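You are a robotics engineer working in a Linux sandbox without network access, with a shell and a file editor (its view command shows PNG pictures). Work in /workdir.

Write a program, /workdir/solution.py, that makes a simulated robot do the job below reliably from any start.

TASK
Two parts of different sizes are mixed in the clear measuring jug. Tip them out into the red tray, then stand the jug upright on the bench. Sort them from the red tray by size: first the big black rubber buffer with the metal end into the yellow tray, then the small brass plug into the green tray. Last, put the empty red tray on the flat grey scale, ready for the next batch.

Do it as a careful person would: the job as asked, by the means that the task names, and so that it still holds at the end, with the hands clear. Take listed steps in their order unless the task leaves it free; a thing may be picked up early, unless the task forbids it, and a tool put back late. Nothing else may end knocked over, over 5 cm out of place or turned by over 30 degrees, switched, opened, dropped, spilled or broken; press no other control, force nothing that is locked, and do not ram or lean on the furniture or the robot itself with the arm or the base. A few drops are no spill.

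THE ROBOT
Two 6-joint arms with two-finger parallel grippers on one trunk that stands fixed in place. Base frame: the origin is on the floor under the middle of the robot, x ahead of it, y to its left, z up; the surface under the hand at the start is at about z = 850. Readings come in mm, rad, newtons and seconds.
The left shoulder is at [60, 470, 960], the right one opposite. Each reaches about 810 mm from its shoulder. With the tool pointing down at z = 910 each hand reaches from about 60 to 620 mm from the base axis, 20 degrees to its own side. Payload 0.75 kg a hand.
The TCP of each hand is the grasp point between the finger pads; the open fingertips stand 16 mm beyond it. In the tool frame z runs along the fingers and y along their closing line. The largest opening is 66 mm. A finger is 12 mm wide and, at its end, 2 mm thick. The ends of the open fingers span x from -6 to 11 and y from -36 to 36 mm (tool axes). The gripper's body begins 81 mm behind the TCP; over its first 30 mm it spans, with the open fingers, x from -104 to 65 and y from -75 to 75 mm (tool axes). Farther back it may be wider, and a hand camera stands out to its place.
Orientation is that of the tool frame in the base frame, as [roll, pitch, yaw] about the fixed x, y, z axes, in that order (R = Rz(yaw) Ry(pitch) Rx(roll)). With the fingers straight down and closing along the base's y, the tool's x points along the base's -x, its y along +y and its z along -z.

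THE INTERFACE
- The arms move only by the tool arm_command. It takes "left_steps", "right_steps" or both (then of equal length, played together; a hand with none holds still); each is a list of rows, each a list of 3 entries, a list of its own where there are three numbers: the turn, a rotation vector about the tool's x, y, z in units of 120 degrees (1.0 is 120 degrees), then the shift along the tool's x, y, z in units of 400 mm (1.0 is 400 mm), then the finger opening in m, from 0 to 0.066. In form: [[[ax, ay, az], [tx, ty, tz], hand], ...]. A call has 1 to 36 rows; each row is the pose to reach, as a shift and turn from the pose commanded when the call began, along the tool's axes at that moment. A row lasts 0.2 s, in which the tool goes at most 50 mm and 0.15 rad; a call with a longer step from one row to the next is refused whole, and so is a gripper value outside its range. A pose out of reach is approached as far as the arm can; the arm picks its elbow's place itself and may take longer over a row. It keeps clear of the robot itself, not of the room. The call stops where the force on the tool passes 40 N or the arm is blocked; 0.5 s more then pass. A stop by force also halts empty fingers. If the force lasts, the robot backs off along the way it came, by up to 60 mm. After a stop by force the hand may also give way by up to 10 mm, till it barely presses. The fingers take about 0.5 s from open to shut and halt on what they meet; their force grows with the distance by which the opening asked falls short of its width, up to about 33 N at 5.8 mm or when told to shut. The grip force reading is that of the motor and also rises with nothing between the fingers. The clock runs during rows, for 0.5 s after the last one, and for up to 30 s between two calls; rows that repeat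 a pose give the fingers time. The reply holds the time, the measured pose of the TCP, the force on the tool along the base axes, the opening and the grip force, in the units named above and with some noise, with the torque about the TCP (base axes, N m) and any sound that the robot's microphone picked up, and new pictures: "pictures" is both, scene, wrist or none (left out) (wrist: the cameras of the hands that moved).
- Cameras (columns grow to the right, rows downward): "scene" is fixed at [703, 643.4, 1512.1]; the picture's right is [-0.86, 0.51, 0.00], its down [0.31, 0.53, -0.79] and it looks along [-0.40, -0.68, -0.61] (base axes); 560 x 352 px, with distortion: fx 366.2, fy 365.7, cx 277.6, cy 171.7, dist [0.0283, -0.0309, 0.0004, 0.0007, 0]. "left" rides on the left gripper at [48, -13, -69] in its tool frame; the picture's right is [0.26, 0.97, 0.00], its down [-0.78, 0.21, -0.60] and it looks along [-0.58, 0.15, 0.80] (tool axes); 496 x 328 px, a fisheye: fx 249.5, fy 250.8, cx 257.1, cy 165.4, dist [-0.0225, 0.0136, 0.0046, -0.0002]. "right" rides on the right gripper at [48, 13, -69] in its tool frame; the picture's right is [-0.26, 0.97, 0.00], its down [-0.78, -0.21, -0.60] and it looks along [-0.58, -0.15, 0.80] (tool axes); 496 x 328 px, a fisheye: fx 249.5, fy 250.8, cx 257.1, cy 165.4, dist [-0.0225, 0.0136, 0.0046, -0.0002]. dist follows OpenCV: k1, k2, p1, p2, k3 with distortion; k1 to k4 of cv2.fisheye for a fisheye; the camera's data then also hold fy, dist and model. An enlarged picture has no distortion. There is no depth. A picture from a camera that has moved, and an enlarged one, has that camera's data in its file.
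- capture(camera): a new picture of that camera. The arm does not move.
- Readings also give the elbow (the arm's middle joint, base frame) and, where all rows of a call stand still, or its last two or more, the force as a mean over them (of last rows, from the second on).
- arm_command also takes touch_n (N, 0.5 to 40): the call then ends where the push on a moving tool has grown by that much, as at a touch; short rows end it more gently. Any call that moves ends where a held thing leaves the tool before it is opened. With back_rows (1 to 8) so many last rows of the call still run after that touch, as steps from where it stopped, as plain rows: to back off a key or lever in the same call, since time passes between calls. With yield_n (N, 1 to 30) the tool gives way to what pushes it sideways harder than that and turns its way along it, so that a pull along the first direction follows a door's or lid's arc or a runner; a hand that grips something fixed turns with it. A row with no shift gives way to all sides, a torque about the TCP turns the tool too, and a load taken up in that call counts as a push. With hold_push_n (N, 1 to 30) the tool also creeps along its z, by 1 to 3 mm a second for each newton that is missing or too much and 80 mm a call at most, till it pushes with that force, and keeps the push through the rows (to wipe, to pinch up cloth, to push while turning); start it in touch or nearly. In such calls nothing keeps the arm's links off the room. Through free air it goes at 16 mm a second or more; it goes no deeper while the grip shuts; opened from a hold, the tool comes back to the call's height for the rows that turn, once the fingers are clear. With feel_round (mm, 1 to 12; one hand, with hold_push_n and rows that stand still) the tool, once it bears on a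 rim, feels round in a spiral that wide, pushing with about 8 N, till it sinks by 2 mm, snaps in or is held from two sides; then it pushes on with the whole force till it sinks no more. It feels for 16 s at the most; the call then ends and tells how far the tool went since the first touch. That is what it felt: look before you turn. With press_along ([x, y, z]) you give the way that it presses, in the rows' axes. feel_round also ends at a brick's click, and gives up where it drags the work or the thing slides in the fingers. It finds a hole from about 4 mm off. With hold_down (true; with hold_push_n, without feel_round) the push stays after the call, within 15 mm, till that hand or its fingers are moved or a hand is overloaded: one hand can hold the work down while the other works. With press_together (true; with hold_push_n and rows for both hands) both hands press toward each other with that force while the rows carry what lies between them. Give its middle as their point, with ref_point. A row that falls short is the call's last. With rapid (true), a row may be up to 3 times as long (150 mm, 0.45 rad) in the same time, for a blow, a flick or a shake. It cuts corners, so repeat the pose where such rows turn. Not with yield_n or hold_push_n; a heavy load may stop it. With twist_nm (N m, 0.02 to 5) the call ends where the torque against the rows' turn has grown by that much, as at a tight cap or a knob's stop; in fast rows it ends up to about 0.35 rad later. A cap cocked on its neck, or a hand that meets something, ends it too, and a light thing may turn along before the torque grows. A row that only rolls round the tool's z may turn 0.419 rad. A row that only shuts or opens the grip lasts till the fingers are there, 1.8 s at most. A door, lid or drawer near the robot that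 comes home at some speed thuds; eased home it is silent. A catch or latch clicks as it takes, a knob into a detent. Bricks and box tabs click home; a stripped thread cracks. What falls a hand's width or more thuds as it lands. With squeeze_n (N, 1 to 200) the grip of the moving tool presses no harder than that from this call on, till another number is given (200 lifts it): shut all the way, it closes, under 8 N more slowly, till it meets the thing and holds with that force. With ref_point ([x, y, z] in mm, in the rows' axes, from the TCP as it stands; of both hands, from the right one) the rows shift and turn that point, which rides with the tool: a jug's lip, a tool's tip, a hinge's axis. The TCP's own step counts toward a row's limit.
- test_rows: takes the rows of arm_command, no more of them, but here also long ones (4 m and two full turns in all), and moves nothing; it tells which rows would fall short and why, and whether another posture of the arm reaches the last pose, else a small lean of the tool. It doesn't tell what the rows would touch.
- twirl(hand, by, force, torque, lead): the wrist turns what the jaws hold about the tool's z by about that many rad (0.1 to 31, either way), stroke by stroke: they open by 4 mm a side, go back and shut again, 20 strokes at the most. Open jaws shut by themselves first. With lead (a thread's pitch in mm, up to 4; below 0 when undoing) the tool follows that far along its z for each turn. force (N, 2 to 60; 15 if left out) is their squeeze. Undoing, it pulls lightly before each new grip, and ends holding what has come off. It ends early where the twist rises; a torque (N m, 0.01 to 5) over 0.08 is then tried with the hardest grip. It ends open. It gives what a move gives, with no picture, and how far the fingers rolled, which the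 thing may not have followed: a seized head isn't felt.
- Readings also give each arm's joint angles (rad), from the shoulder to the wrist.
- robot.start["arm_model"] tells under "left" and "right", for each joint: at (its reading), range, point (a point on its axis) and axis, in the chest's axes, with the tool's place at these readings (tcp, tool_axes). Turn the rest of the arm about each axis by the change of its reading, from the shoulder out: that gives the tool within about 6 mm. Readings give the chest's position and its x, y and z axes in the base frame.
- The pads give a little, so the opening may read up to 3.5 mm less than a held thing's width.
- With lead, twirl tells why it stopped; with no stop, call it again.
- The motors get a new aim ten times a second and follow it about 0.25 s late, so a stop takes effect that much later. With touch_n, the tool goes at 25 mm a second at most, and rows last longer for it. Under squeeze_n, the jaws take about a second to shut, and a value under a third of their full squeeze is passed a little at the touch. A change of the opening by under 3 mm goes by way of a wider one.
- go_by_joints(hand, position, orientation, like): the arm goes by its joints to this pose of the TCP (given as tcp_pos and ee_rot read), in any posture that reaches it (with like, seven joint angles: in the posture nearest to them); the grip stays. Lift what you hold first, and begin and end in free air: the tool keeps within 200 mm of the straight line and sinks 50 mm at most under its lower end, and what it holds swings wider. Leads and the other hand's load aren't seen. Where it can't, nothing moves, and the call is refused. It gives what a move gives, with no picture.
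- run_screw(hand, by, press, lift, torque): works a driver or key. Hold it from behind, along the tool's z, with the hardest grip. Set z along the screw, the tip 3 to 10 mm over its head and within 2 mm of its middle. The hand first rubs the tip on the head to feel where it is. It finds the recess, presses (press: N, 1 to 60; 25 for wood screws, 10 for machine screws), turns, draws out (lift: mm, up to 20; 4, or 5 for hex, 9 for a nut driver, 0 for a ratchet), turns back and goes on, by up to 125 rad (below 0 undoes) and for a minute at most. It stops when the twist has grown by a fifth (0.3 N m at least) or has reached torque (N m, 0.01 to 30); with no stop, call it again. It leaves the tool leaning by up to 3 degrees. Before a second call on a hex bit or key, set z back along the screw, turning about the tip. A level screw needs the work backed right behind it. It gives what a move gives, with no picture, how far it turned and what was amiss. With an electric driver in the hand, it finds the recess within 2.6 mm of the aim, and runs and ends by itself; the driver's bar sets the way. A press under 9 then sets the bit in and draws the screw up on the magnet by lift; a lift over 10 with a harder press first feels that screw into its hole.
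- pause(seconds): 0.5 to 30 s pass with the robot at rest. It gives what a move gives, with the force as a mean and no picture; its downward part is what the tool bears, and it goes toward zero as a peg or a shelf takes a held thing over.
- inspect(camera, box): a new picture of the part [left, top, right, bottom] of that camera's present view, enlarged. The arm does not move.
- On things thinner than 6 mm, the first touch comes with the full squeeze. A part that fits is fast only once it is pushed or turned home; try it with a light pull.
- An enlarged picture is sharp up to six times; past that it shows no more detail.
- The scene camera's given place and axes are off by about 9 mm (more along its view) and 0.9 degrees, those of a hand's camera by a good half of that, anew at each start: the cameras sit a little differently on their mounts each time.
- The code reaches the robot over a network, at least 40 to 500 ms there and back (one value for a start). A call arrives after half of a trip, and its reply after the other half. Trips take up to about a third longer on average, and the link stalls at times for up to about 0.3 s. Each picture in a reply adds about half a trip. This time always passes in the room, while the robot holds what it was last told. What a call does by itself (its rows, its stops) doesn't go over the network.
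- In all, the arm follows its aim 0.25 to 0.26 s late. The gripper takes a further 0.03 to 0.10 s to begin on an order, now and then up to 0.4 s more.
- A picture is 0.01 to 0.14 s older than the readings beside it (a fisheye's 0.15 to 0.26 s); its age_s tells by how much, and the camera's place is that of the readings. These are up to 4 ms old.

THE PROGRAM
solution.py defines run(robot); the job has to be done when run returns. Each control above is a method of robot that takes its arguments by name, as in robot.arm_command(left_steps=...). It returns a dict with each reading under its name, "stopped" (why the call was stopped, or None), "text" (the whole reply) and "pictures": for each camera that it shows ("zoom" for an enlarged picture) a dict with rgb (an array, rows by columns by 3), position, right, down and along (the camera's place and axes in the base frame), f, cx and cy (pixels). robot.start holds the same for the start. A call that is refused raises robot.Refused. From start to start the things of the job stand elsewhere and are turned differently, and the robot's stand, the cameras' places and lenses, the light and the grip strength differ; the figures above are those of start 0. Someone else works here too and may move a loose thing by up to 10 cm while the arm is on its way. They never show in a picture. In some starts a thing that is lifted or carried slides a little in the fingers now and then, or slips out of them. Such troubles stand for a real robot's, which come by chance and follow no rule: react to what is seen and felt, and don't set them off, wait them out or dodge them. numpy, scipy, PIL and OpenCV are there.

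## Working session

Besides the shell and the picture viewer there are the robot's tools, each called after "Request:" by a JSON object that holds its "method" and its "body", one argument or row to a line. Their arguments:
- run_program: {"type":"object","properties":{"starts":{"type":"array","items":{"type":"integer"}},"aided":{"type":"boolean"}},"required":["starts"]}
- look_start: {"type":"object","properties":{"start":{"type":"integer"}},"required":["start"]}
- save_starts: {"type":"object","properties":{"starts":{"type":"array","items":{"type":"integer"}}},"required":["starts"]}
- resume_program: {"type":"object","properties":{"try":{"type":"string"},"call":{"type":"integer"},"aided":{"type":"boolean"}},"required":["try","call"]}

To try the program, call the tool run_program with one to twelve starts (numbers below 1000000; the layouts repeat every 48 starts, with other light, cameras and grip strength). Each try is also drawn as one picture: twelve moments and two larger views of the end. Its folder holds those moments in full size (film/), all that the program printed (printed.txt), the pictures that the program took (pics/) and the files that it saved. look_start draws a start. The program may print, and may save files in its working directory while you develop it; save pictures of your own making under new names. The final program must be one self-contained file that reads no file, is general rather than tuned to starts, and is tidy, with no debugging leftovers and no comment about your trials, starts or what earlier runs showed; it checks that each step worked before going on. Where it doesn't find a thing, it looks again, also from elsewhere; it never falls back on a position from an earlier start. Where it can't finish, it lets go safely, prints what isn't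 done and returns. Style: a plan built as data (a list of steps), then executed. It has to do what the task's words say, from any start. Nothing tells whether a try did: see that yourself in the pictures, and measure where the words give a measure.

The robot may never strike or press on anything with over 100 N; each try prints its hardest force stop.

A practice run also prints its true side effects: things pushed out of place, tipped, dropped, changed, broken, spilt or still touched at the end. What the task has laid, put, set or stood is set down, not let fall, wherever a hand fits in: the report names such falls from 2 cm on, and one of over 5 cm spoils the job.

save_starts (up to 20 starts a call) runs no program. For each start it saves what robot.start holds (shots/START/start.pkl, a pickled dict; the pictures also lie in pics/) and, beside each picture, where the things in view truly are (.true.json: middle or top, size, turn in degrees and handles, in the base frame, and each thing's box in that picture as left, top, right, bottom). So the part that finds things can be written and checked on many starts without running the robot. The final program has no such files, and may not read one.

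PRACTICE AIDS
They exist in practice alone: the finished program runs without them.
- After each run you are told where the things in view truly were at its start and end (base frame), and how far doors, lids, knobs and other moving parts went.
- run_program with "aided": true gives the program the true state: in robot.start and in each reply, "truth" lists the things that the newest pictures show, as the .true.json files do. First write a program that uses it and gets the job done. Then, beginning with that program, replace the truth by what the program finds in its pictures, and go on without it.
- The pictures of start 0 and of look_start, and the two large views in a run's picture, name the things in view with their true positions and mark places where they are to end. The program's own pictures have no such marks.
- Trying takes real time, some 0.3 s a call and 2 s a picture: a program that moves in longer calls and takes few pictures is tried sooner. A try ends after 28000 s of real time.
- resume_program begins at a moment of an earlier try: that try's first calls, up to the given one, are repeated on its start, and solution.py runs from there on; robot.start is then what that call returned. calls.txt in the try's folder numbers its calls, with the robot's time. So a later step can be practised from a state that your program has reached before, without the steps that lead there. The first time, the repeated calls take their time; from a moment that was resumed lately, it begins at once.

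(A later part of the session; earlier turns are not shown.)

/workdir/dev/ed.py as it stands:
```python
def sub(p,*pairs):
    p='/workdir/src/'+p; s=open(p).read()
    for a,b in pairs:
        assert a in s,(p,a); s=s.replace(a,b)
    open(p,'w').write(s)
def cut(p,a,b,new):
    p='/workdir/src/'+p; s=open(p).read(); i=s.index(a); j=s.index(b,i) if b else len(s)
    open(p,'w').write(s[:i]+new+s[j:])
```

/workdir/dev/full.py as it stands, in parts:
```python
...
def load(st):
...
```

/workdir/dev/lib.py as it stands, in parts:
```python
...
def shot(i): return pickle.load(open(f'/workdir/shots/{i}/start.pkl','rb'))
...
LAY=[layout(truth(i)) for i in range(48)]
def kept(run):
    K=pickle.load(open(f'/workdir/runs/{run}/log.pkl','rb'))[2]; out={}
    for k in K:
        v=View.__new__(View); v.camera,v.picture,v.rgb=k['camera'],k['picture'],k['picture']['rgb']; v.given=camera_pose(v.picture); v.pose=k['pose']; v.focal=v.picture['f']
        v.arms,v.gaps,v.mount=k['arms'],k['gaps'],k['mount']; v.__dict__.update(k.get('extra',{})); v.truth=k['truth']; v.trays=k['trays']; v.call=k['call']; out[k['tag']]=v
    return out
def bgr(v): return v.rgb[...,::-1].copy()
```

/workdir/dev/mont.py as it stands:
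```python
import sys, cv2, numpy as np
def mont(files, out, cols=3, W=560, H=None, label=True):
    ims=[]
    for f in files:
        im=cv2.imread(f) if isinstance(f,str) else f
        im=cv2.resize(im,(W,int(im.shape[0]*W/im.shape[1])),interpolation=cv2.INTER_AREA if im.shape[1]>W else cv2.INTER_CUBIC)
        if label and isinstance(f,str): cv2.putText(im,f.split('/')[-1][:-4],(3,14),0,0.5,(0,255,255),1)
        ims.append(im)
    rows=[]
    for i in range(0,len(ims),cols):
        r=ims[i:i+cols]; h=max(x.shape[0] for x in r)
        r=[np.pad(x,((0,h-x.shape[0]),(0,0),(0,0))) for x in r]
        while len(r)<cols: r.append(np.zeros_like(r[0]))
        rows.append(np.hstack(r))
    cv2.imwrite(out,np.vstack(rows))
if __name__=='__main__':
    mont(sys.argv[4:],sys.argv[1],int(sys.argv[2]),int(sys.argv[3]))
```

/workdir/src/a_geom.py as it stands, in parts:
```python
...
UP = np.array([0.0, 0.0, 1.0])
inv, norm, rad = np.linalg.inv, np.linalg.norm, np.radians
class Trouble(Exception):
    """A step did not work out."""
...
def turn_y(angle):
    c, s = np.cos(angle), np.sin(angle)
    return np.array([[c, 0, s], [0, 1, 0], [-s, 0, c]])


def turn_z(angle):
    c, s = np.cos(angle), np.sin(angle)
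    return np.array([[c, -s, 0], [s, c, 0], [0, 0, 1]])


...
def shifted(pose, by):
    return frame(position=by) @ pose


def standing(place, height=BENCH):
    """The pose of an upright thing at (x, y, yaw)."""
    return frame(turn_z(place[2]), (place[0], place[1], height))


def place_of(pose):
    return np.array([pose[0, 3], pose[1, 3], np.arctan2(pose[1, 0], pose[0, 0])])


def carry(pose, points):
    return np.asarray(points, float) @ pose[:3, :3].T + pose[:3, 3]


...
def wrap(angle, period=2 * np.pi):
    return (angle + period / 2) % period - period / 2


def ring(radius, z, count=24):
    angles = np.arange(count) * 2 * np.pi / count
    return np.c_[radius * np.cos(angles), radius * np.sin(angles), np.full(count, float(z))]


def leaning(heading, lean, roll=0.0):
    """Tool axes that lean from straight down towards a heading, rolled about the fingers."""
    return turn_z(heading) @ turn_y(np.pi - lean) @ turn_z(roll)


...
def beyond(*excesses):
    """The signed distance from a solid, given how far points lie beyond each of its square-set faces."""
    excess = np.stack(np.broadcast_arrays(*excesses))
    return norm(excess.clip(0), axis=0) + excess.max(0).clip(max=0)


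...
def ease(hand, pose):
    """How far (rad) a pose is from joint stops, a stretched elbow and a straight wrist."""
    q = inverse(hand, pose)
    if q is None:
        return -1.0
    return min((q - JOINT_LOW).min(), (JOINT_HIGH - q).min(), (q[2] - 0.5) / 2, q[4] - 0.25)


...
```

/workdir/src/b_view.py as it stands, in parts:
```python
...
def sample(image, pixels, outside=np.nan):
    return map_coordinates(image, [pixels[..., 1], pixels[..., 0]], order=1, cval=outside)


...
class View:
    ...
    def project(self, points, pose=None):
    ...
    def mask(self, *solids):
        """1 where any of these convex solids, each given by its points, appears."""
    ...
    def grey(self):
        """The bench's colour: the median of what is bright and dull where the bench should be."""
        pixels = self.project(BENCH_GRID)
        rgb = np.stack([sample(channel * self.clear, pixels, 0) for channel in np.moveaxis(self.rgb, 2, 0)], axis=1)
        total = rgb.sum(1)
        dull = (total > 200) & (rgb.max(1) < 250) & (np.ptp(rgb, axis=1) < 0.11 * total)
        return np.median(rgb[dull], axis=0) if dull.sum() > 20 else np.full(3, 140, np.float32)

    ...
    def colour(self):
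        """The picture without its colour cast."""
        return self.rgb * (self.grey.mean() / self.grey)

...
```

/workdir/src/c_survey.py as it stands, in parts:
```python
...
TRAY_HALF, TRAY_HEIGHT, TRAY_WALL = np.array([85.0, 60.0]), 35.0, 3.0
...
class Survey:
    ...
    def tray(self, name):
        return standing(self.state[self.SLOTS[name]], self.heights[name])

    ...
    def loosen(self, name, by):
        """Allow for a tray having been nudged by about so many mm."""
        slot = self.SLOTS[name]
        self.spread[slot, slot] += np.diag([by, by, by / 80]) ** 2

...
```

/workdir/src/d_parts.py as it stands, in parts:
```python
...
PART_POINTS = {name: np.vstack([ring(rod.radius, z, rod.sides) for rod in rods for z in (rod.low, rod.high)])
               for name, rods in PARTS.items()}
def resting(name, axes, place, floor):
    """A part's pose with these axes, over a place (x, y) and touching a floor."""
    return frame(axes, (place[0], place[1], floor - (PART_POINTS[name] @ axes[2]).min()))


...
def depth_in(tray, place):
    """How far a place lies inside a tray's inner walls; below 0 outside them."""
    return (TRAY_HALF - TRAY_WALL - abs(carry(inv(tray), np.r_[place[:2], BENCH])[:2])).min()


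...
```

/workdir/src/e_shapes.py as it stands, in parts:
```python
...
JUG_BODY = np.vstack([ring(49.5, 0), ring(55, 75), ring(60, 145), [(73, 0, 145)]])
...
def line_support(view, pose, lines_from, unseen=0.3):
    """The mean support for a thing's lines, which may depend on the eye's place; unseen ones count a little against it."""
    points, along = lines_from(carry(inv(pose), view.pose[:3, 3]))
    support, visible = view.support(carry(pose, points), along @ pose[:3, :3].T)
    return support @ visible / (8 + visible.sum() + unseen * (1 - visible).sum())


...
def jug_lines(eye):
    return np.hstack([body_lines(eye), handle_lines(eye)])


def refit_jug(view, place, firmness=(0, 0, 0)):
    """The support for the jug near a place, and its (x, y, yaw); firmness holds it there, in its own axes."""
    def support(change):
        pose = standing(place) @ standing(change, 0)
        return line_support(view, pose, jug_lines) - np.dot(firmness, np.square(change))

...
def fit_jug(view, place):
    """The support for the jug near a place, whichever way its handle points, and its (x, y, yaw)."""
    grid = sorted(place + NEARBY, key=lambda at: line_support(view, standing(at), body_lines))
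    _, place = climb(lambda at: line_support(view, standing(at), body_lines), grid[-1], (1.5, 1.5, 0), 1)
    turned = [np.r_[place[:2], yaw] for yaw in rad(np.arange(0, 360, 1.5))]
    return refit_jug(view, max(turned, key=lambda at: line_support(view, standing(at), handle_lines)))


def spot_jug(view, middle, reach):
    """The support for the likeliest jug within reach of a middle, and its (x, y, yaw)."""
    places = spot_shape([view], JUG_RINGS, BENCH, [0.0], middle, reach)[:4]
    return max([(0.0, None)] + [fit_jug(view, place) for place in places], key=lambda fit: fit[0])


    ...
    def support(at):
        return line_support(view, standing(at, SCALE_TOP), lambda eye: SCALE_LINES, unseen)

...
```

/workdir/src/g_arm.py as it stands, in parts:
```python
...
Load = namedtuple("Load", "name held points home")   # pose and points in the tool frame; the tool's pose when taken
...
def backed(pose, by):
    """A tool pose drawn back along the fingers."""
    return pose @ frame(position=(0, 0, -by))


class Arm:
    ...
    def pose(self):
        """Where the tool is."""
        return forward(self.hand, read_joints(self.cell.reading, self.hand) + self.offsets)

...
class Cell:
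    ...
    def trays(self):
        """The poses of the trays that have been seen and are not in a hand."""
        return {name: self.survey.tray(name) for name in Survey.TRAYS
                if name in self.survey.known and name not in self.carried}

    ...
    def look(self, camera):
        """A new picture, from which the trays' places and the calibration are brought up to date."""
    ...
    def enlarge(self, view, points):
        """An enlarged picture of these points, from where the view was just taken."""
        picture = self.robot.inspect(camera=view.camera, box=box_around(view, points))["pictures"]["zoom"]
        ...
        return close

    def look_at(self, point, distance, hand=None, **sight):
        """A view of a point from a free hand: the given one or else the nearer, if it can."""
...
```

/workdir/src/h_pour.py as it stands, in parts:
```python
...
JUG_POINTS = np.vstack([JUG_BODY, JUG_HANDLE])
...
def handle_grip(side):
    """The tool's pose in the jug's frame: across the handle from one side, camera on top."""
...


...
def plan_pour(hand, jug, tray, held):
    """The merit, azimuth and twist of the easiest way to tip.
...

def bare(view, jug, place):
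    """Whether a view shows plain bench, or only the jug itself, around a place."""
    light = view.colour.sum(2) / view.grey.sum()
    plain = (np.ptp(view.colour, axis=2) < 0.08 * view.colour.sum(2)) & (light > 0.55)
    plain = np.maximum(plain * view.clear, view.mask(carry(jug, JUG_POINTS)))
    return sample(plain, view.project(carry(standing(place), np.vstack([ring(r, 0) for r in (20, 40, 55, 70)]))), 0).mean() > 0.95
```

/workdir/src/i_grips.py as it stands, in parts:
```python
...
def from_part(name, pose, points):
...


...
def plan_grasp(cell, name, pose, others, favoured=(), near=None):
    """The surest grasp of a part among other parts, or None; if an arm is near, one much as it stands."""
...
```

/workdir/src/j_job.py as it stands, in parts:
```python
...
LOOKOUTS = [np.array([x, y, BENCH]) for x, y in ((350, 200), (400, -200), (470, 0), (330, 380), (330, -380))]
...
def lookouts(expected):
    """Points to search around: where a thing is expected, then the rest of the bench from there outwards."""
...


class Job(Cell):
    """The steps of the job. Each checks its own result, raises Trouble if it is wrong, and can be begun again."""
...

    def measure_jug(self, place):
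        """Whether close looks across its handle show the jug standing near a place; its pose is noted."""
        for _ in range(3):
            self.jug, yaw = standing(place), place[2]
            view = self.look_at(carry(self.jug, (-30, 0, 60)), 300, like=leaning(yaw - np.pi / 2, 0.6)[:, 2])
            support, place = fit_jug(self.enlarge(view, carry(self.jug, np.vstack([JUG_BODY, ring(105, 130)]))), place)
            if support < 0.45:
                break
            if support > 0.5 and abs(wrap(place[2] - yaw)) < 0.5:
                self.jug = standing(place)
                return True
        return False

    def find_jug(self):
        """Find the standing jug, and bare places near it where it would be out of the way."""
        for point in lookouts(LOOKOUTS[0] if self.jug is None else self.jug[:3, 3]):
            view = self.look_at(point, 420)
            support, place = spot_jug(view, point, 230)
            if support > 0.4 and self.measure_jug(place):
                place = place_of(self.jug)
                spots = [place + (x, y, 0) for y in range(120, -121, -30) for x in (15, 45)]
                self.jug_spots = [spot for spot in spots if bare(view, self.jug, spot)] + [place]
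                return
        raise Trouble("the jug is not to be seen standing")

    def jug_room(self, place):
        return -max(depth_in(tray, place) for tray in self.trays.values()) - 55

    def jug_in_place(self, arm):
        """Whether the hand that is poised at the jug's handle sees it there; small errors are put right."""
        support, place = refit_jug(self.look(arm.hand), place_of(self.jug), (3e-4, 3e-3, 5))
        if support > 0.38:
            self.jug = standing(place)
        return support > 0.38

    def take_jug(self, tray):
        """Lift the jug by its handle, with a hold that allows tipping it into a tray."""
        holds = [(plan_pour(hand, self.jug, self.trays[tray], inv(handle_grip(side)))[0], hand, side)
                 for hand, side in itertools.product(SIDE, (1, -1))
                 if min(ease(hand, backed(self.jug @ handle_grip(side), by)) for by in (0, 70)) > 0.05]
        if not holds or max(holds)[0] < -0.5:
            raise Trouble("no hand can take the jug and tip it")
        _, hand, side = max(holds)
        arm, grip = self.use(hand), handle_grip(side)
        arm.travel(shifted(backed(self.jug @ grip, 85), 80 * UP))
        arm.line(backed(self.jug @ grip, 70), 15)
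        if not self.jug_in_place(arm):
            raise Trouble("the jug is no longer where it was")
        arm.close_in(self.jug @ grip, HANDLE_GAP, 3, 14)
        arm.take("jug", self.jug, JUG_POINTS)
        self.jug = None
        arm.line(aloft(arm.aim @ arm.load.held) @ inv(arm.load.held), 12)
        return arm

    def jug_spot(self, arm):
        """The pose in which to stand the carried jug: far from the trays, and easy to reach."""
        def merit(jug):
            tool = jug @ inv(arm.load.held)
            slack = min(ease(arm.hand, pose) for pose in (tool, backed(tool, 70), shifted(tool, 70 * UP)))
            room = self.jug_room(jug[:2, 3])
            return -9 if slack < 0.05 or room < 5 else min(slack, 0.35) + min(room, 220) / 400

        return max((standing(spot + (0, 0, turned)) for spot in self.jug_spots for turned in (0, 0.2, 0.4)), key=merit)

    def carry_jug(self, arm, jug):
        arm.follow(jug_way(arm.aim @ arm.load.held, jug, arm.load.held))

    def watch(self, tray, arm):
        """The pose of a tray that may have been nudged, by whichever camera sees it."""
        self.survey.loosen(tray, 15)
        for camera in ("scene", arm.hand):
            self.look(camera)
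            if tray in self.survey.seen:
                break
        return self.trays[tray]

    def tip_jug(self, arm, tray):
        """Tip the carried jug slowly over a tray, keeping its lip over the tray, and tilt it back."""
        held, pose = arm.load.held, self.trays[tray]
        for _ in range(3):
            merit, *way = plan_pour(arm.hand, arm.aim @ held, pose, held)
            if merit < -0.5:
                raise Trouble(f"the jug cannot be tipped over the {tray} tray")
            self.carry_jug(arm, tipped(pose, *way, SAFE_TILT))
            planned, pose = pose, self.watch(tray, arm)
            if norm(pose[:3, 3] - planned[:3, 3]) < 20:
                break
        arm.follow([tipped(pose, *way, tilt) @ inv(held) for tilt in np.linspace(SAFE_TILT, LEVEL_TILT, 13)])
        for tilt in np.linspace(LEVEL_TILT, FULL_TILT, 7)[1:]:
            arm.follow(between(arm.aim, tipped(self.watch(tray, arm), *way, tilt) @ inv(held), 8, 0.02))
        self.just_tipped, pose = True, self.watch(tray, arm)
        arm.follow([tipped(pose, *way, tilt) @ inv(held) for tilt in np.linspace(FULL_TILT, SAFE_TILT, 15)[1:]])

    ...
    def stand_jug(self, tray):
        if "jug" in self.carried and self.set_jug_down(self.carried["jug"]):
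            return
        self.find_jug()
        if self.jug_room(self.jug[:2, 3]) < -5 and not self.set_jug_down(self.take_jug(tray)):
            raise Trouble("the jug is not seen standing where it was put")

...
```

```bash
cd /workdir && grep -c MOVED runs/01*/notes.txt | tr '\n' ' '; echo; grep -h "MOVED\|no longer" runs/01[012]*/notes.txt | cut -c1-150; cd dev; python - <<'E'
from lib import *
P=np.array([shot(i)['pictures']['scene']['position'] for i in range(48)])
print([(i,tuple(P[i].round().astype(int))) for i in range(48) if P[i,0]<300 or P[i,1]<200])
E
cat dg.py; ls ../runs/012_start7 ../runs/012_start7/film | head -40
```

```text
runs/010_start0/notes.txt:0 runs/010_start19/notes.txt:0 runs/010_start31/notes.txt:0 runs/010_start4/notes.txt:0 runs/011_start0/notes.txt:0 runs/011_start1/notes.txt:0 runs/011_start19/notes.txt:0 runs/011_start2/notes.txt:1 runs/011_start31/notes.txt:0 runs/011_start5/notes.txt:0 runs/012_start10/notes.txt:0 runs/012_start11/notes.txt:0 runs/012_start12/notes.txt:0 runs/012_start13/notes.txt:0 runs/012_start6/notes.txt:0 runs/012_start7/notes.txt:0 runs/012_start8/notes.txt:0 runs/012_start9/notes.txt:0 
[59] FAILED the buffer is no longer where it was
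[65] FAILED the buffer is no longer where it was
[71] FAILED the buffer is no longer where it was
[77] FAILED the buffer is no longer where it was
[83] FAILED the buffer is no longer where it was
[92] FAILED the buffer is no longer where it was
[98] FAILED the buffer is no longer where it was
[104] FAILED the buffer is no longer where it was
[114] FAILED the buffer is no longer where it was
[120] FAILED the buffer is no longer where it was
[78] FAILED the jug is no longer where it was
[102] FAILED the jug is no longer where it was
[110] FAILED the jug is no longer where it was
[64] FAILED the buffer is no longer where it was
[123] look left gr MOVED {'green'} red [285.4   4.1  79.9]
[15] FAILED the jug is no longer where it was
[(3, (np.int64(875), np.int64(69), np.int64(1627))), (7, (np.int64(-148), np.int64(208), np.int64(1696))), (16, (np.int64(-275), np.int64(229), np.int64(1578))), (21, (np.int64(208), np.int64(607), np.int64(1535))), (36, (np.int64(902), np.int64(78), np.int64(1634)))]
"""dg.py NNN: digest of the notes of a batch"""
import sys,glob,re
for d in sorted(glob.glob(f'/workdir/runs/{sys.argv[1]}_start*')):
    try: L=open(d+'/notes.txt').read().split('\n')
    except OSError: print(d,'no notes'); continue
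    out={}
    def add(k,v): out.setdefault(k,[]).append(v)
    for l in L:
        m=re.match(r'\[(\d+)\] (\S+) ?(.*)',l)
        if not m:
            if l.strip(): add('!',l.strip()[:100])
            continue
        c,k,r=m.groups()
        if k in('refit_jug','fit_jug'): add('jug',r.split()[0][1:])
        elif k=='refit_scale': add('scale',r.split()[0][1:])
        elif k=='fit_part': add(r.split()[0][:4],r.split()[-1].replace('0.','.')+'@'+re.search(r'tilt(\d+)',r).group(1))
        elif k=='plan_grasp': add('grasp','None' if 'None' in r else '%s%s/%s/%s'%(r.split()[2][0],r.split()[1][1:4],r.split()[-2][:-3],r.split()[-1][:-4]))
        elif k=='close_in': add('gap',r.split()[-1][:-1])
        elif k in('FAILED','STOPPED','SOUND'): add('!',f'[{c}] {k[:4]} {r[:70]}')
        elif k=='look' and 'MOVED' in r: add('!',f'[{c}] moved '+re.search(r'\{.*\}',r).group(0))
        elif k=='cpu': add('cpu',r[:-3])
    print(d.split('/')[-1][4:],' | '.join(k+' '+' '.join(v) for k,v in out.items() if k!='!'))
    for x in out.get('!',[]): print('     ',x)
../runs/012_start7:
calls.txt
film
film.png
log.pkl
notes.txt
pics
printed.txt
solution.py

../runs/012_start7/film:
00_0s.png
01_9s.png
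02_35s.png
03_49s.png
04_54s.png
05_65s.png
06_71s.png
07_89s.png
08_103s.png
09_126s.png
10_178s.png
11_198s.png
```

```bash
cd /workdir && cat src/e_shapes.py; grep -h "refit_jug\|fit_jug\|spot_jug" runs/01[12]*/notes.txt | awk '{print $2,$3}' | tr -d '(' | sort | awk '{a[$1]=a[$1]" "$2} END{for(k in a) print k,a[k]}'
```

```text
# ---------------------------------------------------------------- finding the jug and the scale

JUG_HEIGHT = 145.0
JUG_BODY = np.vstack([ring(49.5, 0), ring(55, 75), ring(60, 145), [(73, 0, 145)]])
JUG_HANDLE = np.array(list(itertools.product((-100, -55), (-11, 11), (35, 85, 133))), float)
HANDLE_PATH = np.array([(-62, 0, 130), (-78, 0, 130), (-90, 0, 124), (-95.5, 0, 108), (-94.4, 0, 75), (-93.2, 0, 38)])
NEARBY = np.array(list(itertools.product(range(-9, 10, 3), range(-9, 10, 3), [0])))
SCALE_TOP, SCALE_BUTTON = BENCH + 18, np.array([-104.0, -55.0, 0])


def stroke(corners, step):
    """Points and directions along a line through the corners."""
    corners = np.asarray(corners, float)
    lengths = np.r_[0, np.cumsum(norm(np.diff(corners, axis=0), axis=1))]
    marks = np.linspace(0, lengths[-1], round(lengths[-1] / step) + 1)
    ends = np.stack([np.interp(marks, lengths, column) for column in corners.T], axis=1)
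    return np.stack([(ends[1:] + ends[:-1]) / 2, unit(np.diff(ends, axis=0))])


def loop(corners, step=4):
    return stroke(np.vstack([corners, corners[:1]]), step)


def rounded(low, high, radius):
    """The corners of a level rectangle with rounded corners."""
    arcs = ring(radius, 0, 32).reshape(4, 8, 3)
    (x0, y0), (x1, y1) = np.add(low, radius), np.subtract(high, radius)
    return np.vstack([arc + (x, y, 0) for arc, (x, y) in zip(arcs, ((x1, y1), (x0, y1), (x0, y0), (x1, y0)))])


JUG_RINGS = [loop(ring(40.5, 2, 48), 6), loop(ring(48.7, 2, 48), 8), loop(ring(59, 145, 48), 7)]
SCALE_LINES = np.hstack([loop(rounded((-128, -85), (92, 85), 20), 6), loop(rounded((-117, -30), (-93, 30), 0.5), 3),
                         loop(ring(10, 0) + SCALE_BUTTON, 3)])


def spot_shape(views, lines, height, yaws, middle, reach):
    """Places (x, y, yaw) near a middle where the views' edges follow some level lines, the best first."""
    cell = 2.0
    half = int(max(norm(line[0][:, :2], axis=1).max() for line in lines) / cell) + 2
    corner, shape = middle[:2] - reach - half * cell, (int(2 * reach / cell) + 2 * half,) * 2
    fields = {}
    for z in {line[0][0, 2] for line in lines}:
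        fields[z] = 0
        for view in views:
            density = view.focal / norm(np.r_[middle[:2], height] - view.pose[:3, 3])
            rgb, valid = (view.plan(image, corner, shape, cell, height + z)
                          for image in (blur(view.rgb, 0.4 * cell * density), view.clear))
            fields[z] = fields[z] + edge_field(rgb, valid)
    scores = np.zeros((len(yaws), *shape), np.float32)
    for score, yaw in zip(scores, yaws):
        for line in lines:
            points, along = line @ turn_z(yaw).T
            kernel, field = np.zeros((2 * half + 1,) * 2, np.complex64), fields[points[0, 2]]
            np.add.at(kernel, tuple((points[:, :2] / cell + half).round().astype(int).T), -(along @ [1j, 1, 0]) ** 2)
            score += sum(cv2.filter2D(part(field), -1, part(kernel), borderType=cv2.BORDER_CONSTANT)
                         for part in (np.real, np.imag))
    best = scores.max(0)
    grid = np.stack(np.mgrid[:shape[0], :shape[1]], axis=-1) * cell + corner
    peaks = (best == cv2.dilate(best, np.ones((15, 15), np.uint8))) & (norm(grid - middle[:2], axis=2) < reach)
    places = np.c_[grid[peaks], np.asarray(yaws)[scores.argmax(0)[peaks]]]
    return list(places[np.argsort(-best[peaks])])


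def line_support(view, pose, lines_from, unseen=0.3):
    """The mean support for a thing's lines, which may depend on the eye's place; unseen ones count a little against it."""
    points, along = lines_from(carry(inv(pose), view.pose[:3, 3]))
    support, visible = view.support(carry(pose, points), along @ pose[:3, :3].T)
    return support @ visible / (8 + visible.sum() + unseen * (1 - visible).sum())


def body_lines(eye):
    """The jug's rings and its flanks as seen from an eye, all in the jug's frame."""
    lines, bearing = list(JUG_RINGS), np.arctan2(eye[1], eye[0])
    cosine = (49.5 + eye[2] * 9.5 / 145) / norm(eye[:2])
    if cosine < 0.95:
        for flank in (turn_z(bearing + side * np.arccos(cosine))[:, 0] for side in (1, -1)):
            lines.append(stroke([50 * flank + 8 * UP, 57.5 * flank + 125 * UP], 6))
    return np.hstack(lines)


def handle_lines(eye):
    """The outline of the jug's handle as seen from an eye, both in the jug's frame."""
    middle, along = stroke(HANDLE_PATH, 4)
    normal, wide = unit(np.cross(along, eye - middle)), np.array([0.0, 1.0, 0.0])
    thick, wide = 5.4 * np.cross(wide, along), 11.3 * wide
    across = unit(np.stack([(normal * thick).sum(1), normal @ wide], axis=1))
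    edge = across[:, :1] * thick + across[:, 1:] * wide
    return np.stack([np.vstack([middle + edge, middle - edge]), np.vstack([along, along])])


def jug_lines(eye):
    return np.hstack([body_lines(eye), handle_lines(eye)])


def refit_jug(view, place, firmness=(0, 0, 0)):
    """The support for the jug near a place, and its (x, y, yaw); firmness holds it there, in its own axes."""
    def support(change):
        pose = standing(place) @ standing(change, 0)
        return line_support(view, pose, jug_lines) - np.dot(firmness, np.square(change))

    grid = sorted(NEARBY, key=support)
    best, change = max((climb(support, at, (1.5, 1.5, 0.03), 1) for at in grid[-3:]), key=lambda fit: fit[0])
    return best, place_of(standing(place) @ standing(change, 0))


def fit_jug(view, place):
    """The support for the jug near a place, whichever way its handle points, and its (x, y, yaw)."""
    grid = sorted(place + NEARBY, key=lambda at: line_support(view, standing(at), body_lines))
    _, place = climb(lambda at: line_support(view, standing(at), body_lines), grid[-1], (1.5, 1.5, 0), 1)
    turned = [np.r_[place[:2], yaw] for yaw in rad(np.arange(0, 360, 1.5))]
    return refit_jug(view, max(turned, key=lambda at: line_support(view, standing(at), handle_lines)))


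def spot_jug(view, middle, reach):
    """The support for the likeliest jug within reach of a middle, and its (x, y, yaw)."""
    places = spot_shape([view], JUG_RINGS, BENCH, [0.0], middle, reach)[:4]
    return max([(0.0, None)] + [fit_jug(view, place) for place in places], key=lambda fit: fit[0])


def refit_scale(view, place, unseen=0.3):
    """The support for the scale near a place, and (x, y, yaw) of its pan."""
    def support(at):
        return line_support(view, standing(at, SCALE_TOP), lambda eye: SCALE_LINES, unseen)

    grid = sorted(place + NEARBY, key=support)
    return max((climb(support, at, (2, 2, 0.03), 2) for at in grid[-2:]), key=lambda fit: fit[0])


def spot_scale(view, middle, reach):
    """The support for the likeliest scale within reach of a middle, and (x, y, yaw) of its pan."""
    places = spot_shape([view], [SCALE_LINES], SCALE_TOP, rad(np.arange(0, 360, 4)), middle, reach)[:4]
    return max([(0.0, None)] + [refit_scale(view, place) for place in places], key=lambda fit: fit[0])
spot_jug  0.59 0.62 0.63 0.64 0.64 0.64 0.66 0.68 0.71 0.72 0.74 0.75 0.75 0.77 0.79 0.81
refit_jug  0.30 0.33 0.38 0.38 0.41 0.41 0.43 0.44 0.44 0.45 0.46 0.46 0.47 0.48 0.50 0.51 0.51 0.51 0.52 0.52 0.52 0.53 0.53 0.54 0.54 0.55 0.55 0.56 0.57 0.57 0.58 0.67 0.67 0.67 0.70
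fit_jug  0.61 0.63 0.64 0.64 0.64 0.65 0.65 0.66 0.66 0.72 0.75 0.76
```

```bash
cd /workdir/dev && cat > t35.py <<'E'
from lib import *
import re
rng=np.random.default_rng(0); ims=[]
for d in sorted(glob.glob('../runs/01[12]_start*')):
    run=d.split('/')[-1]; K=None
    for l in open(d+'/notes.txt'):
        m=re.match(r'\[(\d+)\] refit_jug (\S+) \[(.*)\]',l)
        if not m: continue
        K=K or kept(run); v=K['w'+m[1]]
        raw=[k for k in pickle.load(open(d+'/log.pkl','rb'))[2] if k['tag']=='w'+m[1]][0]
        place=place_of(raw['jug'])
        s,p=refit_jug(v,place,(3e-4,3e-3,5))
        parts=[line_support(v,standing(p),f,0) for f in (body_lines,handle_lines,jug_lines)]
        pts,al=jug_lines(carry(inv(standing(p)),v.pose[:3,3])); vis=v.support(carry(standing(p),pts),al@standing(p)[:3,:3].T)[1].mean()
        fs=[]
        for k in range(12):
            a=rng.uniform(0,6.28); r=rng.uniform(25,100)
            fs.append(refit_jug(v,place+(r*np.cos(a),r*np.sin(a),0),(3e-4,3e-3,5))[0])
        print(run,m[1],'%.2f'%s,'b/h/all',np.round(parts,2),'vis %.2f'%vis,'shift',(p-place).round(2),'false max %.2f'%max(fs))
        if s<0.42:
            im=bgr(v)
            for q in v.project(carry(standing(p),pts))[::2]: cv2.circle(im,tuple(int(x) for x in q),1,(0,255,255),-1)
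            cv2.putText(im,run[4:]+' '+m[1],(5,20),0,0.6,(255,0,255),2); ims.append(im)
mont(ims,'m.png',3,560)
E
python t35.py
```

```text
Traceback (most recent call last):
  File "/workdir/dev/t35.py", line 9, in <module>
    K=K or kept(run); v=K['w'+m[1]]
                        ~^^^^^^^^^^
KeyError: 'w10'
```

View /workdir/dev/m.png

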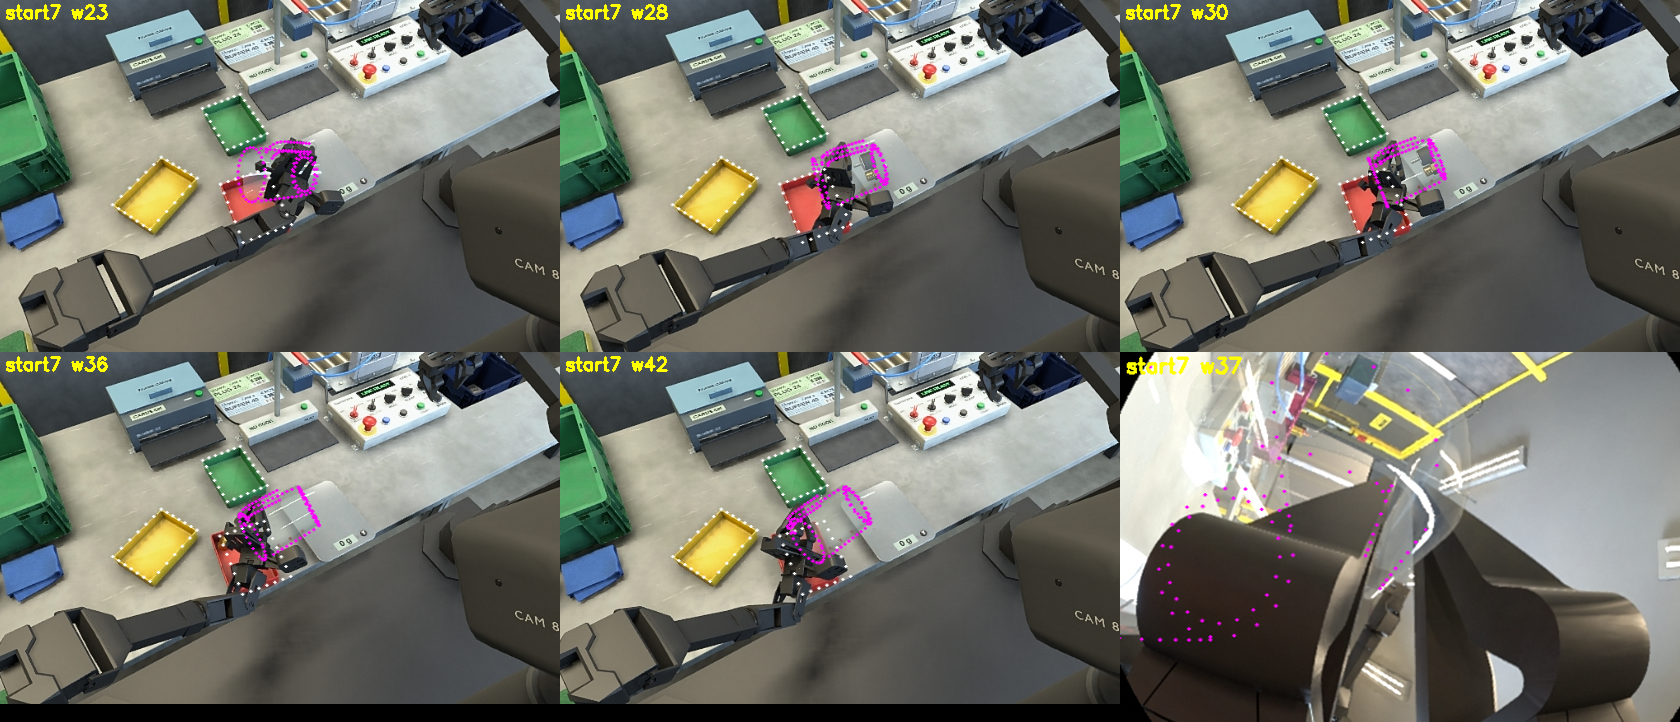

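```bash
cd /workdir/dev && sed -i "s/K=K or kept(run); v=K\['w'+m\[1\]\]/K=K or kept(run); v=K.get('w'+m[1])\n        if v is None: continue/" t35.py && python t35.py
```

```text
011_start0 14 0.57 b/h/all [0.6  0.7  0.68] vis 0.58 shift [-0.02  0.75  0.  ] false max 0.17
011_start0 47 0.53 b/h/all [0.57 0.69 0.66] vis 0.56 shift [ 1.54 -1.45 -0.04] false max 0.10
011_start1 13 0.33 b/h/all [0.45 0.43 0.46] vis 0.60 shift [ 1.44 -7.4  -0.09] false max 0.13
011_start1 46 0.54 b/h/all [0.57 0.72 0.67] vis 0.56 shift [-1.44 -0.43 -0.03] false max 0.15
011_start19 15 0.51 b/h/all [0.53 0.68 0.63] vis 0.55 shift [ 0.09 -2.25  0.03] false max 0.20
011_start19 48 0.55 b/h/all [0.66 0.66 0.7 ] vis 0.56 shift [ 2.34 -2.16 -0.03] false max 0.11
011_start2 15 0.52 b/h/all [0.6  0.62 0.64] vis 0.58 shift [-0.68 -2.27  0.04] false max 0.13
011_start2 48 0.47 b/h/all [0.63 0.5  0.6 ] vis 0.56 shift [ 2.29 -1.43  0.03] false max 0.12
011_start31 14 0.52 b/h/all [0.64 0.61 0.67] vis 0.51 shift [ 1.54 -1.45 -0.01] false max 0.23
011_start31 47 0.51 b/h/all [0.56 0.69 0.67] vis 0.50 shift [ 2.27 -0.68 -0.01] false max 0.19
011_start5 15 0.51 b/h/all [0.54 0.67 0.64] vis 0.55 shift [0.75 0.04 0.03] false max 0.11
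011_start5 48 0.55 b/h/all [0.68 0.62 0.69] vis 0.54 shift [ 0.68  1.53 -0.01] false max 0.22
012_start10 15 0.46 b/h/all [0.57 0.56 0.6 ] vis 0.48 shift [ 0.04 -3.    0.03] false max 0.20
012_start10 48 0.46 b/h/all [0.61 0.54 0.62] vis 0.47 shift [ 0.79 -2.99  0.03] false max 0.18
012_start11 14 0.53 b/h/all [0.66 0.72 0.75] vis 0.41 shift [ 0.85 -2.97  0.01] false max 0.20
012_start11 47 0.54 b/h/all [0.68 0.71 0.75] vis 0.42 shift [ 0.85 -2.97  0.01] false max 0.15
012_start12 14 0.44 b/h/all [0.5  0.58 0.57] vis 0.53 shift [ 2.25 -0.09 -0.01] false max 0.13
012_start12 47 0.30 b/h/all [0.34 0.4  0.39] vis 0.51 shift [ 1.44 -1.56  0.  ] false max 0.13
012_start13 20 0.52 b/h/all [0.64 0.59 0.66] vis 0.53 shift [1.56 0.61 0.01] false max 0.15
012_start13 53 0.45 b/h/all [0.56 0.61 0.62] vis 0.57 shift [ 4.55 -0.27  0.01] false max 0.17
012_start6 15 0.38 b/h/all [0.41 0.58 0.53] vis 0.47 shift [ 2.3  -0.6   0.03] false max 0.14
012_start6 27 0.43 b/h/all [0.58 0.5  0.58] vis 0.46 shift [-0.75  0.02 -0.03] false max 0.16
012_start6 60 0.38 b/h/all [0.61 0.41 0.54] vis 0.46 shift [ 2.95 -1.59 -0.01] false max 0.08
012_start7 14 0.50 b/h/all [0.57 0.64 0.64] vis 0.50 shift [0.   0.   0.01] false max 0.18
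012_start7 53 0.44 b/h/all [0.46 0.64 0.58] vis 0.51 shift [ 2.29 -1.43  0.03] false max 0.09
012_start8 15 0.48 b/h/all [0.53 0.64 0.62] vis 0.53 shift [-1.47 -2.27  0.03] false max 0.12
012_start8 48 0.56 b/h/all [0.59 0.78 0.72] vis 0.51 shift [0.68 3.98 0.  ] false max 0.11
012_start9 15 0.41 b/h/all [0.59 0.46 0.56] vis 0.45 shift [ 0.66 -3.02 -0.01] false max 0.13
012_start9 48 0.41 b/h/all [0.48 0.55 0.55] vis 0.48 shift [ 2.2  -1.57  0.  ] false max 0.28
```

```bash
cd /workdir/dev && cat ed.py && cat ../src/d_parts.py && python - <<'E'
from ed import *
cut('h_pour.py','def bare(','@@END','') if False else None
E
```

```text
def sub(p,*pairs):
    p='/workdir/src/'+p; s=open(p).read()
    for a,b in pairs:
        assert a in s,(p,a); s=s.replace(a,b)
    open(p,'w').write(s)
def cut(p,a,b,new):
    p='/workdir/src/'+p; s=open(p).read(); i=s.index(a); j=s.index(b,i) if b else len(s)
    open(p,'w').write(s[:i]+new+s[j:])
# ---------------------------------------------------------------- finding the parts

Rod = namedtuple("Rod", "material radius low high sides")
PARTS = {"buffer": [Rod("rubber", 20, -25, 3, 24), Rod("mirror", 19, 3, 5, 24), Rod("metal", 4, 5, 25, 12)],
         "plug": [Rod("brass", 15.6, -15, -3, 6), Rod("brass", 12, -3, 15, 24)]}
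PART_POINTS = {name: np.vstack([ring(rod.radius, z, rod.sides) for rod in rods for z in (rod.low, rod.high)])
               for name, rods in PARTS.items()}


def resting(name, axes, place, floor):
    """A part's pose with these axes, over a place (x, y) and touching a floor."""
    return frame(axes, (place[0], place[1], floor - (PART_POINTS[name] @ axes[2]).min()))


def part_evidence(view, trays):
    """A view's materials, without what the trays hide or mimic."""
    inside = view.mask(*(carry(pose, tray_solid(-TRAY_WALL) + TRAY_WALL * UP)[1::2] for pose in trays.values()))
    outside = view.mask(*(carry(pose, tray_solid()) for pose in trays.values())) * (1 - inside)
    yellow = view.mask(*(carry(pose, tray_solid(3)) for name, pose in trays.items() if name == "yellow"))
    seen = view.materials
    evidence = {"brass": np.where(yellow > 0, -0.1, np.maximum(seen["brass"], 2.4 * seen["glint"] * inside - 1)),
                "rubber": np.where(inside > 0, seen["rubber"], seen["black"]) - yellow * seen["brass"].clip(0),
                **{name: np.where(inside > 0, seen[name], seen[name].clip(max=0) + seen["glint"])
                   for name in ("metal", "mirror")}}
    return {"shown": view.clear * (1 - 0.7 * outside), "plug": seen["brass"].clip(0) * (1 - yellow),
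            "buffer": np.maximum(evidence["rubber"], evidence["metal"] * inside).clip(0),
            **{name: np.where((outside > 0) & (image < 0), 0.3 * image, image) for name, image in evidence.items()}}


def part_match(view, evidence, name, pose):
    """How much (mm2) of a part's silhouette looks as it should, less what does not; and how much shows."""
    eye = (view.pose[:3, 3] - pose[:3, 3]) @ pose[:3, :3]
    pixels = view.project(carry(pose, PART_POINTS[name]))
    low = np.maximum(pixels.min(0), 0).astype(int)
    high = np.minimum(pixels.max(0) + 2, view.rgb.shape[1::-1]).astype(int)
    if (high <= low).any():
        return 0.0, 0.0
    rods, window = PARTS[name], np.s_[low[1]:high[1], low[0]:high[0]]
    labels, first = np.zeros((high - low)[::-1], np.uint8), np.cumsum([0] + [2 * rod.sides for rod in rods])
    for k in sorted(range(len(rods)), key=lambda k: -abs(2 * eye[2] - rods[k].low - rods[k].high)):
        fill_hull(labels, pixels[first[k]:first[k + 1]] - low, k + 1)
    areas = [[evidence[kind][window][labels == k + 1].sum() for kind in (rod.material, "shown")] for k, rod in enumerate(rods)]
    return np.sum([(match, abs(match) if rod.material == "mirror" else shown)
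                   for rod, (match, shown) in zip(rods, areas)], axis=0) * (eye @ eye) / view.focal ** 2


def part_blend(view, evidence, name, pose):
    """The share of a band round a part's silhouette that looks like the part as well."""
    inner, outer = (view.mask(carry(pose, PART_POINTS[name] + by * unit(PART_POINTS[name]))) for by in (4, 16))
    band = (outer - inner) * view.clear
    return (band * evidence[name]).sum() / (band.sum() + 1)


def spot_part(views, trays, name, middle, reach):
    """Places (x, y) within reach of a middle where something like the part shows, the best first."""
    cell, radius = 2.0, {"buffer": 19, "plug": 14}[name]
    corner, shape = middle[:2] - reach - 40, (int(reach + 40),) * 2
    plan = sum(view.plan(part_evidence(view, trays)[name], corner, shape, cell, TRAY_FLOOR + radius)
               for view in views) / len(views)
    grid = np.stack(np.mgrid[:shape[0], :shape[1]], axis=-1) * cell + corner
    score = (blur(plan, 0.5 * radius / cell) - blur(plan, 1.5 * radius / cell)) * (norm(grid - middle[:2], axis=2) < reach)
    peaks = (score == cv2.dilate(score, np.ones((15, 15), np.uint8))) & (score > 0.12)
    return list(grid[peaks][np.argsort(-score[peaks])])


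def fit_part(views, trays, name, place, known=None):
    """A part's pose near a place, and how well (up to 1) the views bear it out."""
    evidence = [part_evidence(view, trays) for view in views]
    floor = floor_at(trays, place)

    def pose_of(axes, values):
        return shifted(resting(name, axes @ turn(values[3:]), values, floor), abs(values[2]) * UP)

    def score(axes, values):
        pose = pose_of(axes, values)
        return np.mean([part_match(*pair, name, pose)[0] for pair in zip(views, evidence)]) - 8 * pose[2, 3]

    tries = [turn_z(azimuth) @ turn_y(rad(tilt)) for tilt, count in ((0, 1), (180, 1), (90, 12), (60, 6), (125, 6))
             for azimuth in np.arange(count) * 2 * np.pi / count] if known is None else [known[:3, :3]]
    start = np.r_[place[:2], 0, 0, 0, 0]
    rough = [(*climb(lambda v: score(axes, v), start, (4, 4, 0, 0, 0, 0), 1), axes) for axes in tries]
    fine = [(*climb(lambda v: score(axes, v), values, (2, 2, 2, 0.16, 0.16, 0.4 * (name == "plug"))), axes)
            for _, values, axes in sorted(rough, key=lambda item: -item[0])[:4]]
    _, values, axes = max(fine, key=lambda item: item[0])
    pose = pose_of(axes, values)
    match, area = np.sum([part_match(*pair, name, pose) for pair in zip(views, evidence)], axis=0)
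    blend = np.mean([part_blend(*pair, name, pose) for pair in zip(views, evidence)])
    return pose, match / max(area, 3 * PARTS[name][0].radius ** 2 * len(views)) - 1.5 * blend


def depth_in(tray, place):
    """How far a place lies inside a tray's inner walls; below 0 outside them."""
    return (TRAY_HALF - TRAY_WALL - abs(carry(inv(tray), np.r_[place[:2], BENCH])[:2])).min()


def floor_at(trays, place):
    return TRAY_FLOOR if any(depth_in(pose, place) > 0 for pose in trays.values()) else BENCH
```

```bash
cd /workdir/dev && python - <<'E'
from ed import *
cut('h_pour.py','def bare(',None,'''def bare_spots(views, jug):
    """Places near a standing jug where the views show plain bench, or only the jug itself."""
    places = [place_of(jug) + (x, y, 0) for x in (15, 35, 55, 75) for y in range(-120, 151, 30)]
    footprints = np.array([carry(standing(place), np.vstack([ring(r, 0) for r in (15, 30, 45, 58)])) for place in places])
    shown = 0
    for view in views:
        total = view.colour.sum(2)
        plain = (np.ptp(view.colour, axis=2) < 0.08 * total) & (total > 0.55 * view.grey.sum())
        plain = np.maximum(plain * view.clear, view.mask(carry(jug, JUG_POINTS)))
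        shown = np.maximum(shown, sample(plain, view.project(footprints), 0))
    return [place for place, share in zip(places, shown.mean(1)) if share > 0.94]


def apart(jug, tray):
    """The gap between a jug, with its handle, and a tray, as seen from above."""
    x, y, _ = carry(inv(tray) @ jug, JUG_POINTS).T
    return beyond(abs(x) - TRAY_HALF[0], abs(y) - TRAY_HALF[1]).min()


''')
cut('j_job.py','    def measure_jug','    def take_jug','''    def measure_jug(self, place):
        """A view across its handle that shows the jug standing near a place, or None. Its pose is noted."""
        for _ in range(3):
            self.jug, yaw = standing(place), place[2]
            view = self.look_at(carry(self.jug, (-30, 0, 60)), 300, like=leaning(yaw - np.pi / 2, 0.6)[:, 2])
            support, place = fit_jug(self.enlarge(view, carry(self.jug, np.vstack([JUG_BODY, ring(105, 130)]))), place)
            if support < 0.45:
                break
            if support > 0.5 and abs(wrap(place[2] - yaw)) < 0.5:
                self.jug = standing(place)
                return view
        return None

    def find_jug(self):
        """Find the standing jug, and bare places near it where it could be stood."""
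        for point in lookouts(LOOKOUTS[0] if self.jug is None else self.jug[:3, 3]):
            view = self.look_at(point, 420)
            support, place = spot_jug(view, point, 230)
            if support > 0.4 and (close := self.measure_jug(place)):
                self.jug_spots = bare_spots([view, close, self.look("scene")], self.jug) + [place_of(self.jug)]
                return
        raise Trouble("the jug is not to be seen standing")

    def jug_room(self, jug):
        """How far a jug's foot keeps from the nearest tray."""
        return -max(depth_in(tray, jug[:2, 3]) for tray in self.trays.values()) - 55

    def jug_in_place(self, arm):
        """Whether the hand that is poised at the jug's handle sees it there; small errors are put right."""
        support, place = refit_jug(self.look(arm.hand), place_of(self.jug), (3e-4, 3e-3, 5))
        if support > 0.3:
            self.jug = standing(place)
        return support > 0.3

''')
cut('j_job.py','    def jug_spot','    def carry_jug','''    def jug_spot(self, arm):
        """The pose in which to stand the carried jug: easy to reach, and far from the trays, most of all the red one."""
        def merit(jug):
            tool = jug @ inv(arm.load.held)
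            slack = min(ease(arm.hand, pose) for pose in (tool, backed(tool, 70), shifted(tool, 70 * UP)))
            if slack < 0.05 or self.jug_room(jug) < 5:
                return -9
            gaps = [min(apart(jug, self.trays[name]), 130) for name in ("red", *self.trays)]
            return min(slack, 0.25) + sum(gaps) / 500

        return max((standing(spot + (0, 0, turned)) for spot in self.jug_spots for turned in (0, 0.2, 0.4)), key=merit)

''')
cut('j_job.py','    def watch','    def tip_jug','''    def watch(self, tray):
        """The pose of a tray that may have been nudged."""
        self.survey.loosen(tray, 15)
        self.look("scene")
        return self.trays[tray]

''')
sub('j_job.py',('self.watch(tray, arm)','self.watch(tray)'),('self.jug_room(self.jug[:2, 3])','self.jug_room(self.jug)'))
E
cat > t36.py <<'E'
# jug spots and grasp availability, Monte Carlo
from lib import *
import types
class R: pass
def job(i,rng):
    r=R(); r.start=shot(i); c=Job(r); S=c.survey; l=LAY[i]
    for n in S.TRAYS: S.state[S.SLOTS[n]]=l[n]; S.known.add(n)
    c.jug=standing(l['jug']); c.scale=None
    c.jug_spots=[l['jug']+(x,y,0) for x in (15,35,55,75) for y in range(-120,151,30)]+[l['jug']]
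    holds=[(plan_pour('left',c.jug,c.trays['red'],inv(handle_grip(s))),s) for s in (1,-1)]
    (m,az,tw),side=max(holds)
    arm=c.arms['left']; arm.load=Load('jug',inv(handle_grip(side)),None,None); c.jug=None
    j=c.jug_spot(arm); arm.load=None; c.jug=j
    return c,az
def drop(rng,name,tray,other=None):
    for _ in range(1000):
        t=rng.choice([0,180,90,90,90,90,90]) if name=='buffer' else rng.choice([0,180,82,82,82])
        axes=turn_z(rng.uniform(0,6.28))@turn_y(rad(t))@turn_z(rng.uniform(0,6.28))
        P=PART_POINTS[name]@axes.T; lo=-(TRAY_HALF-TRAY_WALL)-P.min(0)[:2]; hi=TRAY_HALF-TRAY_WALL-P.max(0)[:2]
        xy=np.clip(rng.uniform(lo-35,hi+35),lo,hi)
        if other is not None and rng.random()<0.6: xy=np.clip(carry(inv(tray),other[1][:3,3])[:2]+rng.normal(0,30,2),lo,hi)
        pose=tray@resting(name,axes,xy,4)
        if other is None or from_part(*other,carry(pose,np.vstack([PART_POINTS[name],PART_POINTS[name]*[1,1,0.3],[[0,0,0]]]))).min()>0: return pose
if __name__=='__main__':
  rng=np.random.default_rng(int(sys.argv[1])); bad=[]
  for i in range(int(sys.argv[1])%2,48,2):
    c,az=job(i,rng); d=(place_of(c.jug)-LAY[i]['jug']); out=[]
    gaps=[round(apart(c.jug,t)) for t in c.trays.values()]
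    for k in range(3):
        S=c.survey; S.state[S.SLOTS['red']]=LAY[i]['red']+np.r_[rng.uniform(0,55)*np.array([np.cos(az),np.sin(az)]),rng.normal(0,0.1)]
        T=c.trays['red']; b=drop(rng,'buffer',T); p=drop(rng,'plug',T,('buffer',b))
        for n,pose,o in (('buffer',b,{'plug':p}),('plug',p,{})):
            g=plan_grasp(c,n,pose,o)
            out.append('NONE' if g is None else '%s%.1f'%(g.hand[0],g.merit))
            if g is None or g.merit<1.5: bad.append((i,n,T,c.jug,pose,o,None if g is None else g.merit))
    print(i,d.round(1),gaps,' '.join(out),flush=True)
  pickle.dump(bad,open(f'bad{sys.argv[1]}.pkl','wb'))
E
(python t36.py 0 > o0.txt & python t36.py 1 > o1.txt; wait); cat o0.txt o1.txt
```

```text
Still running in the background as job /tmp/bash_jobs.1000/c8836aacc009 (pid 4882).
```

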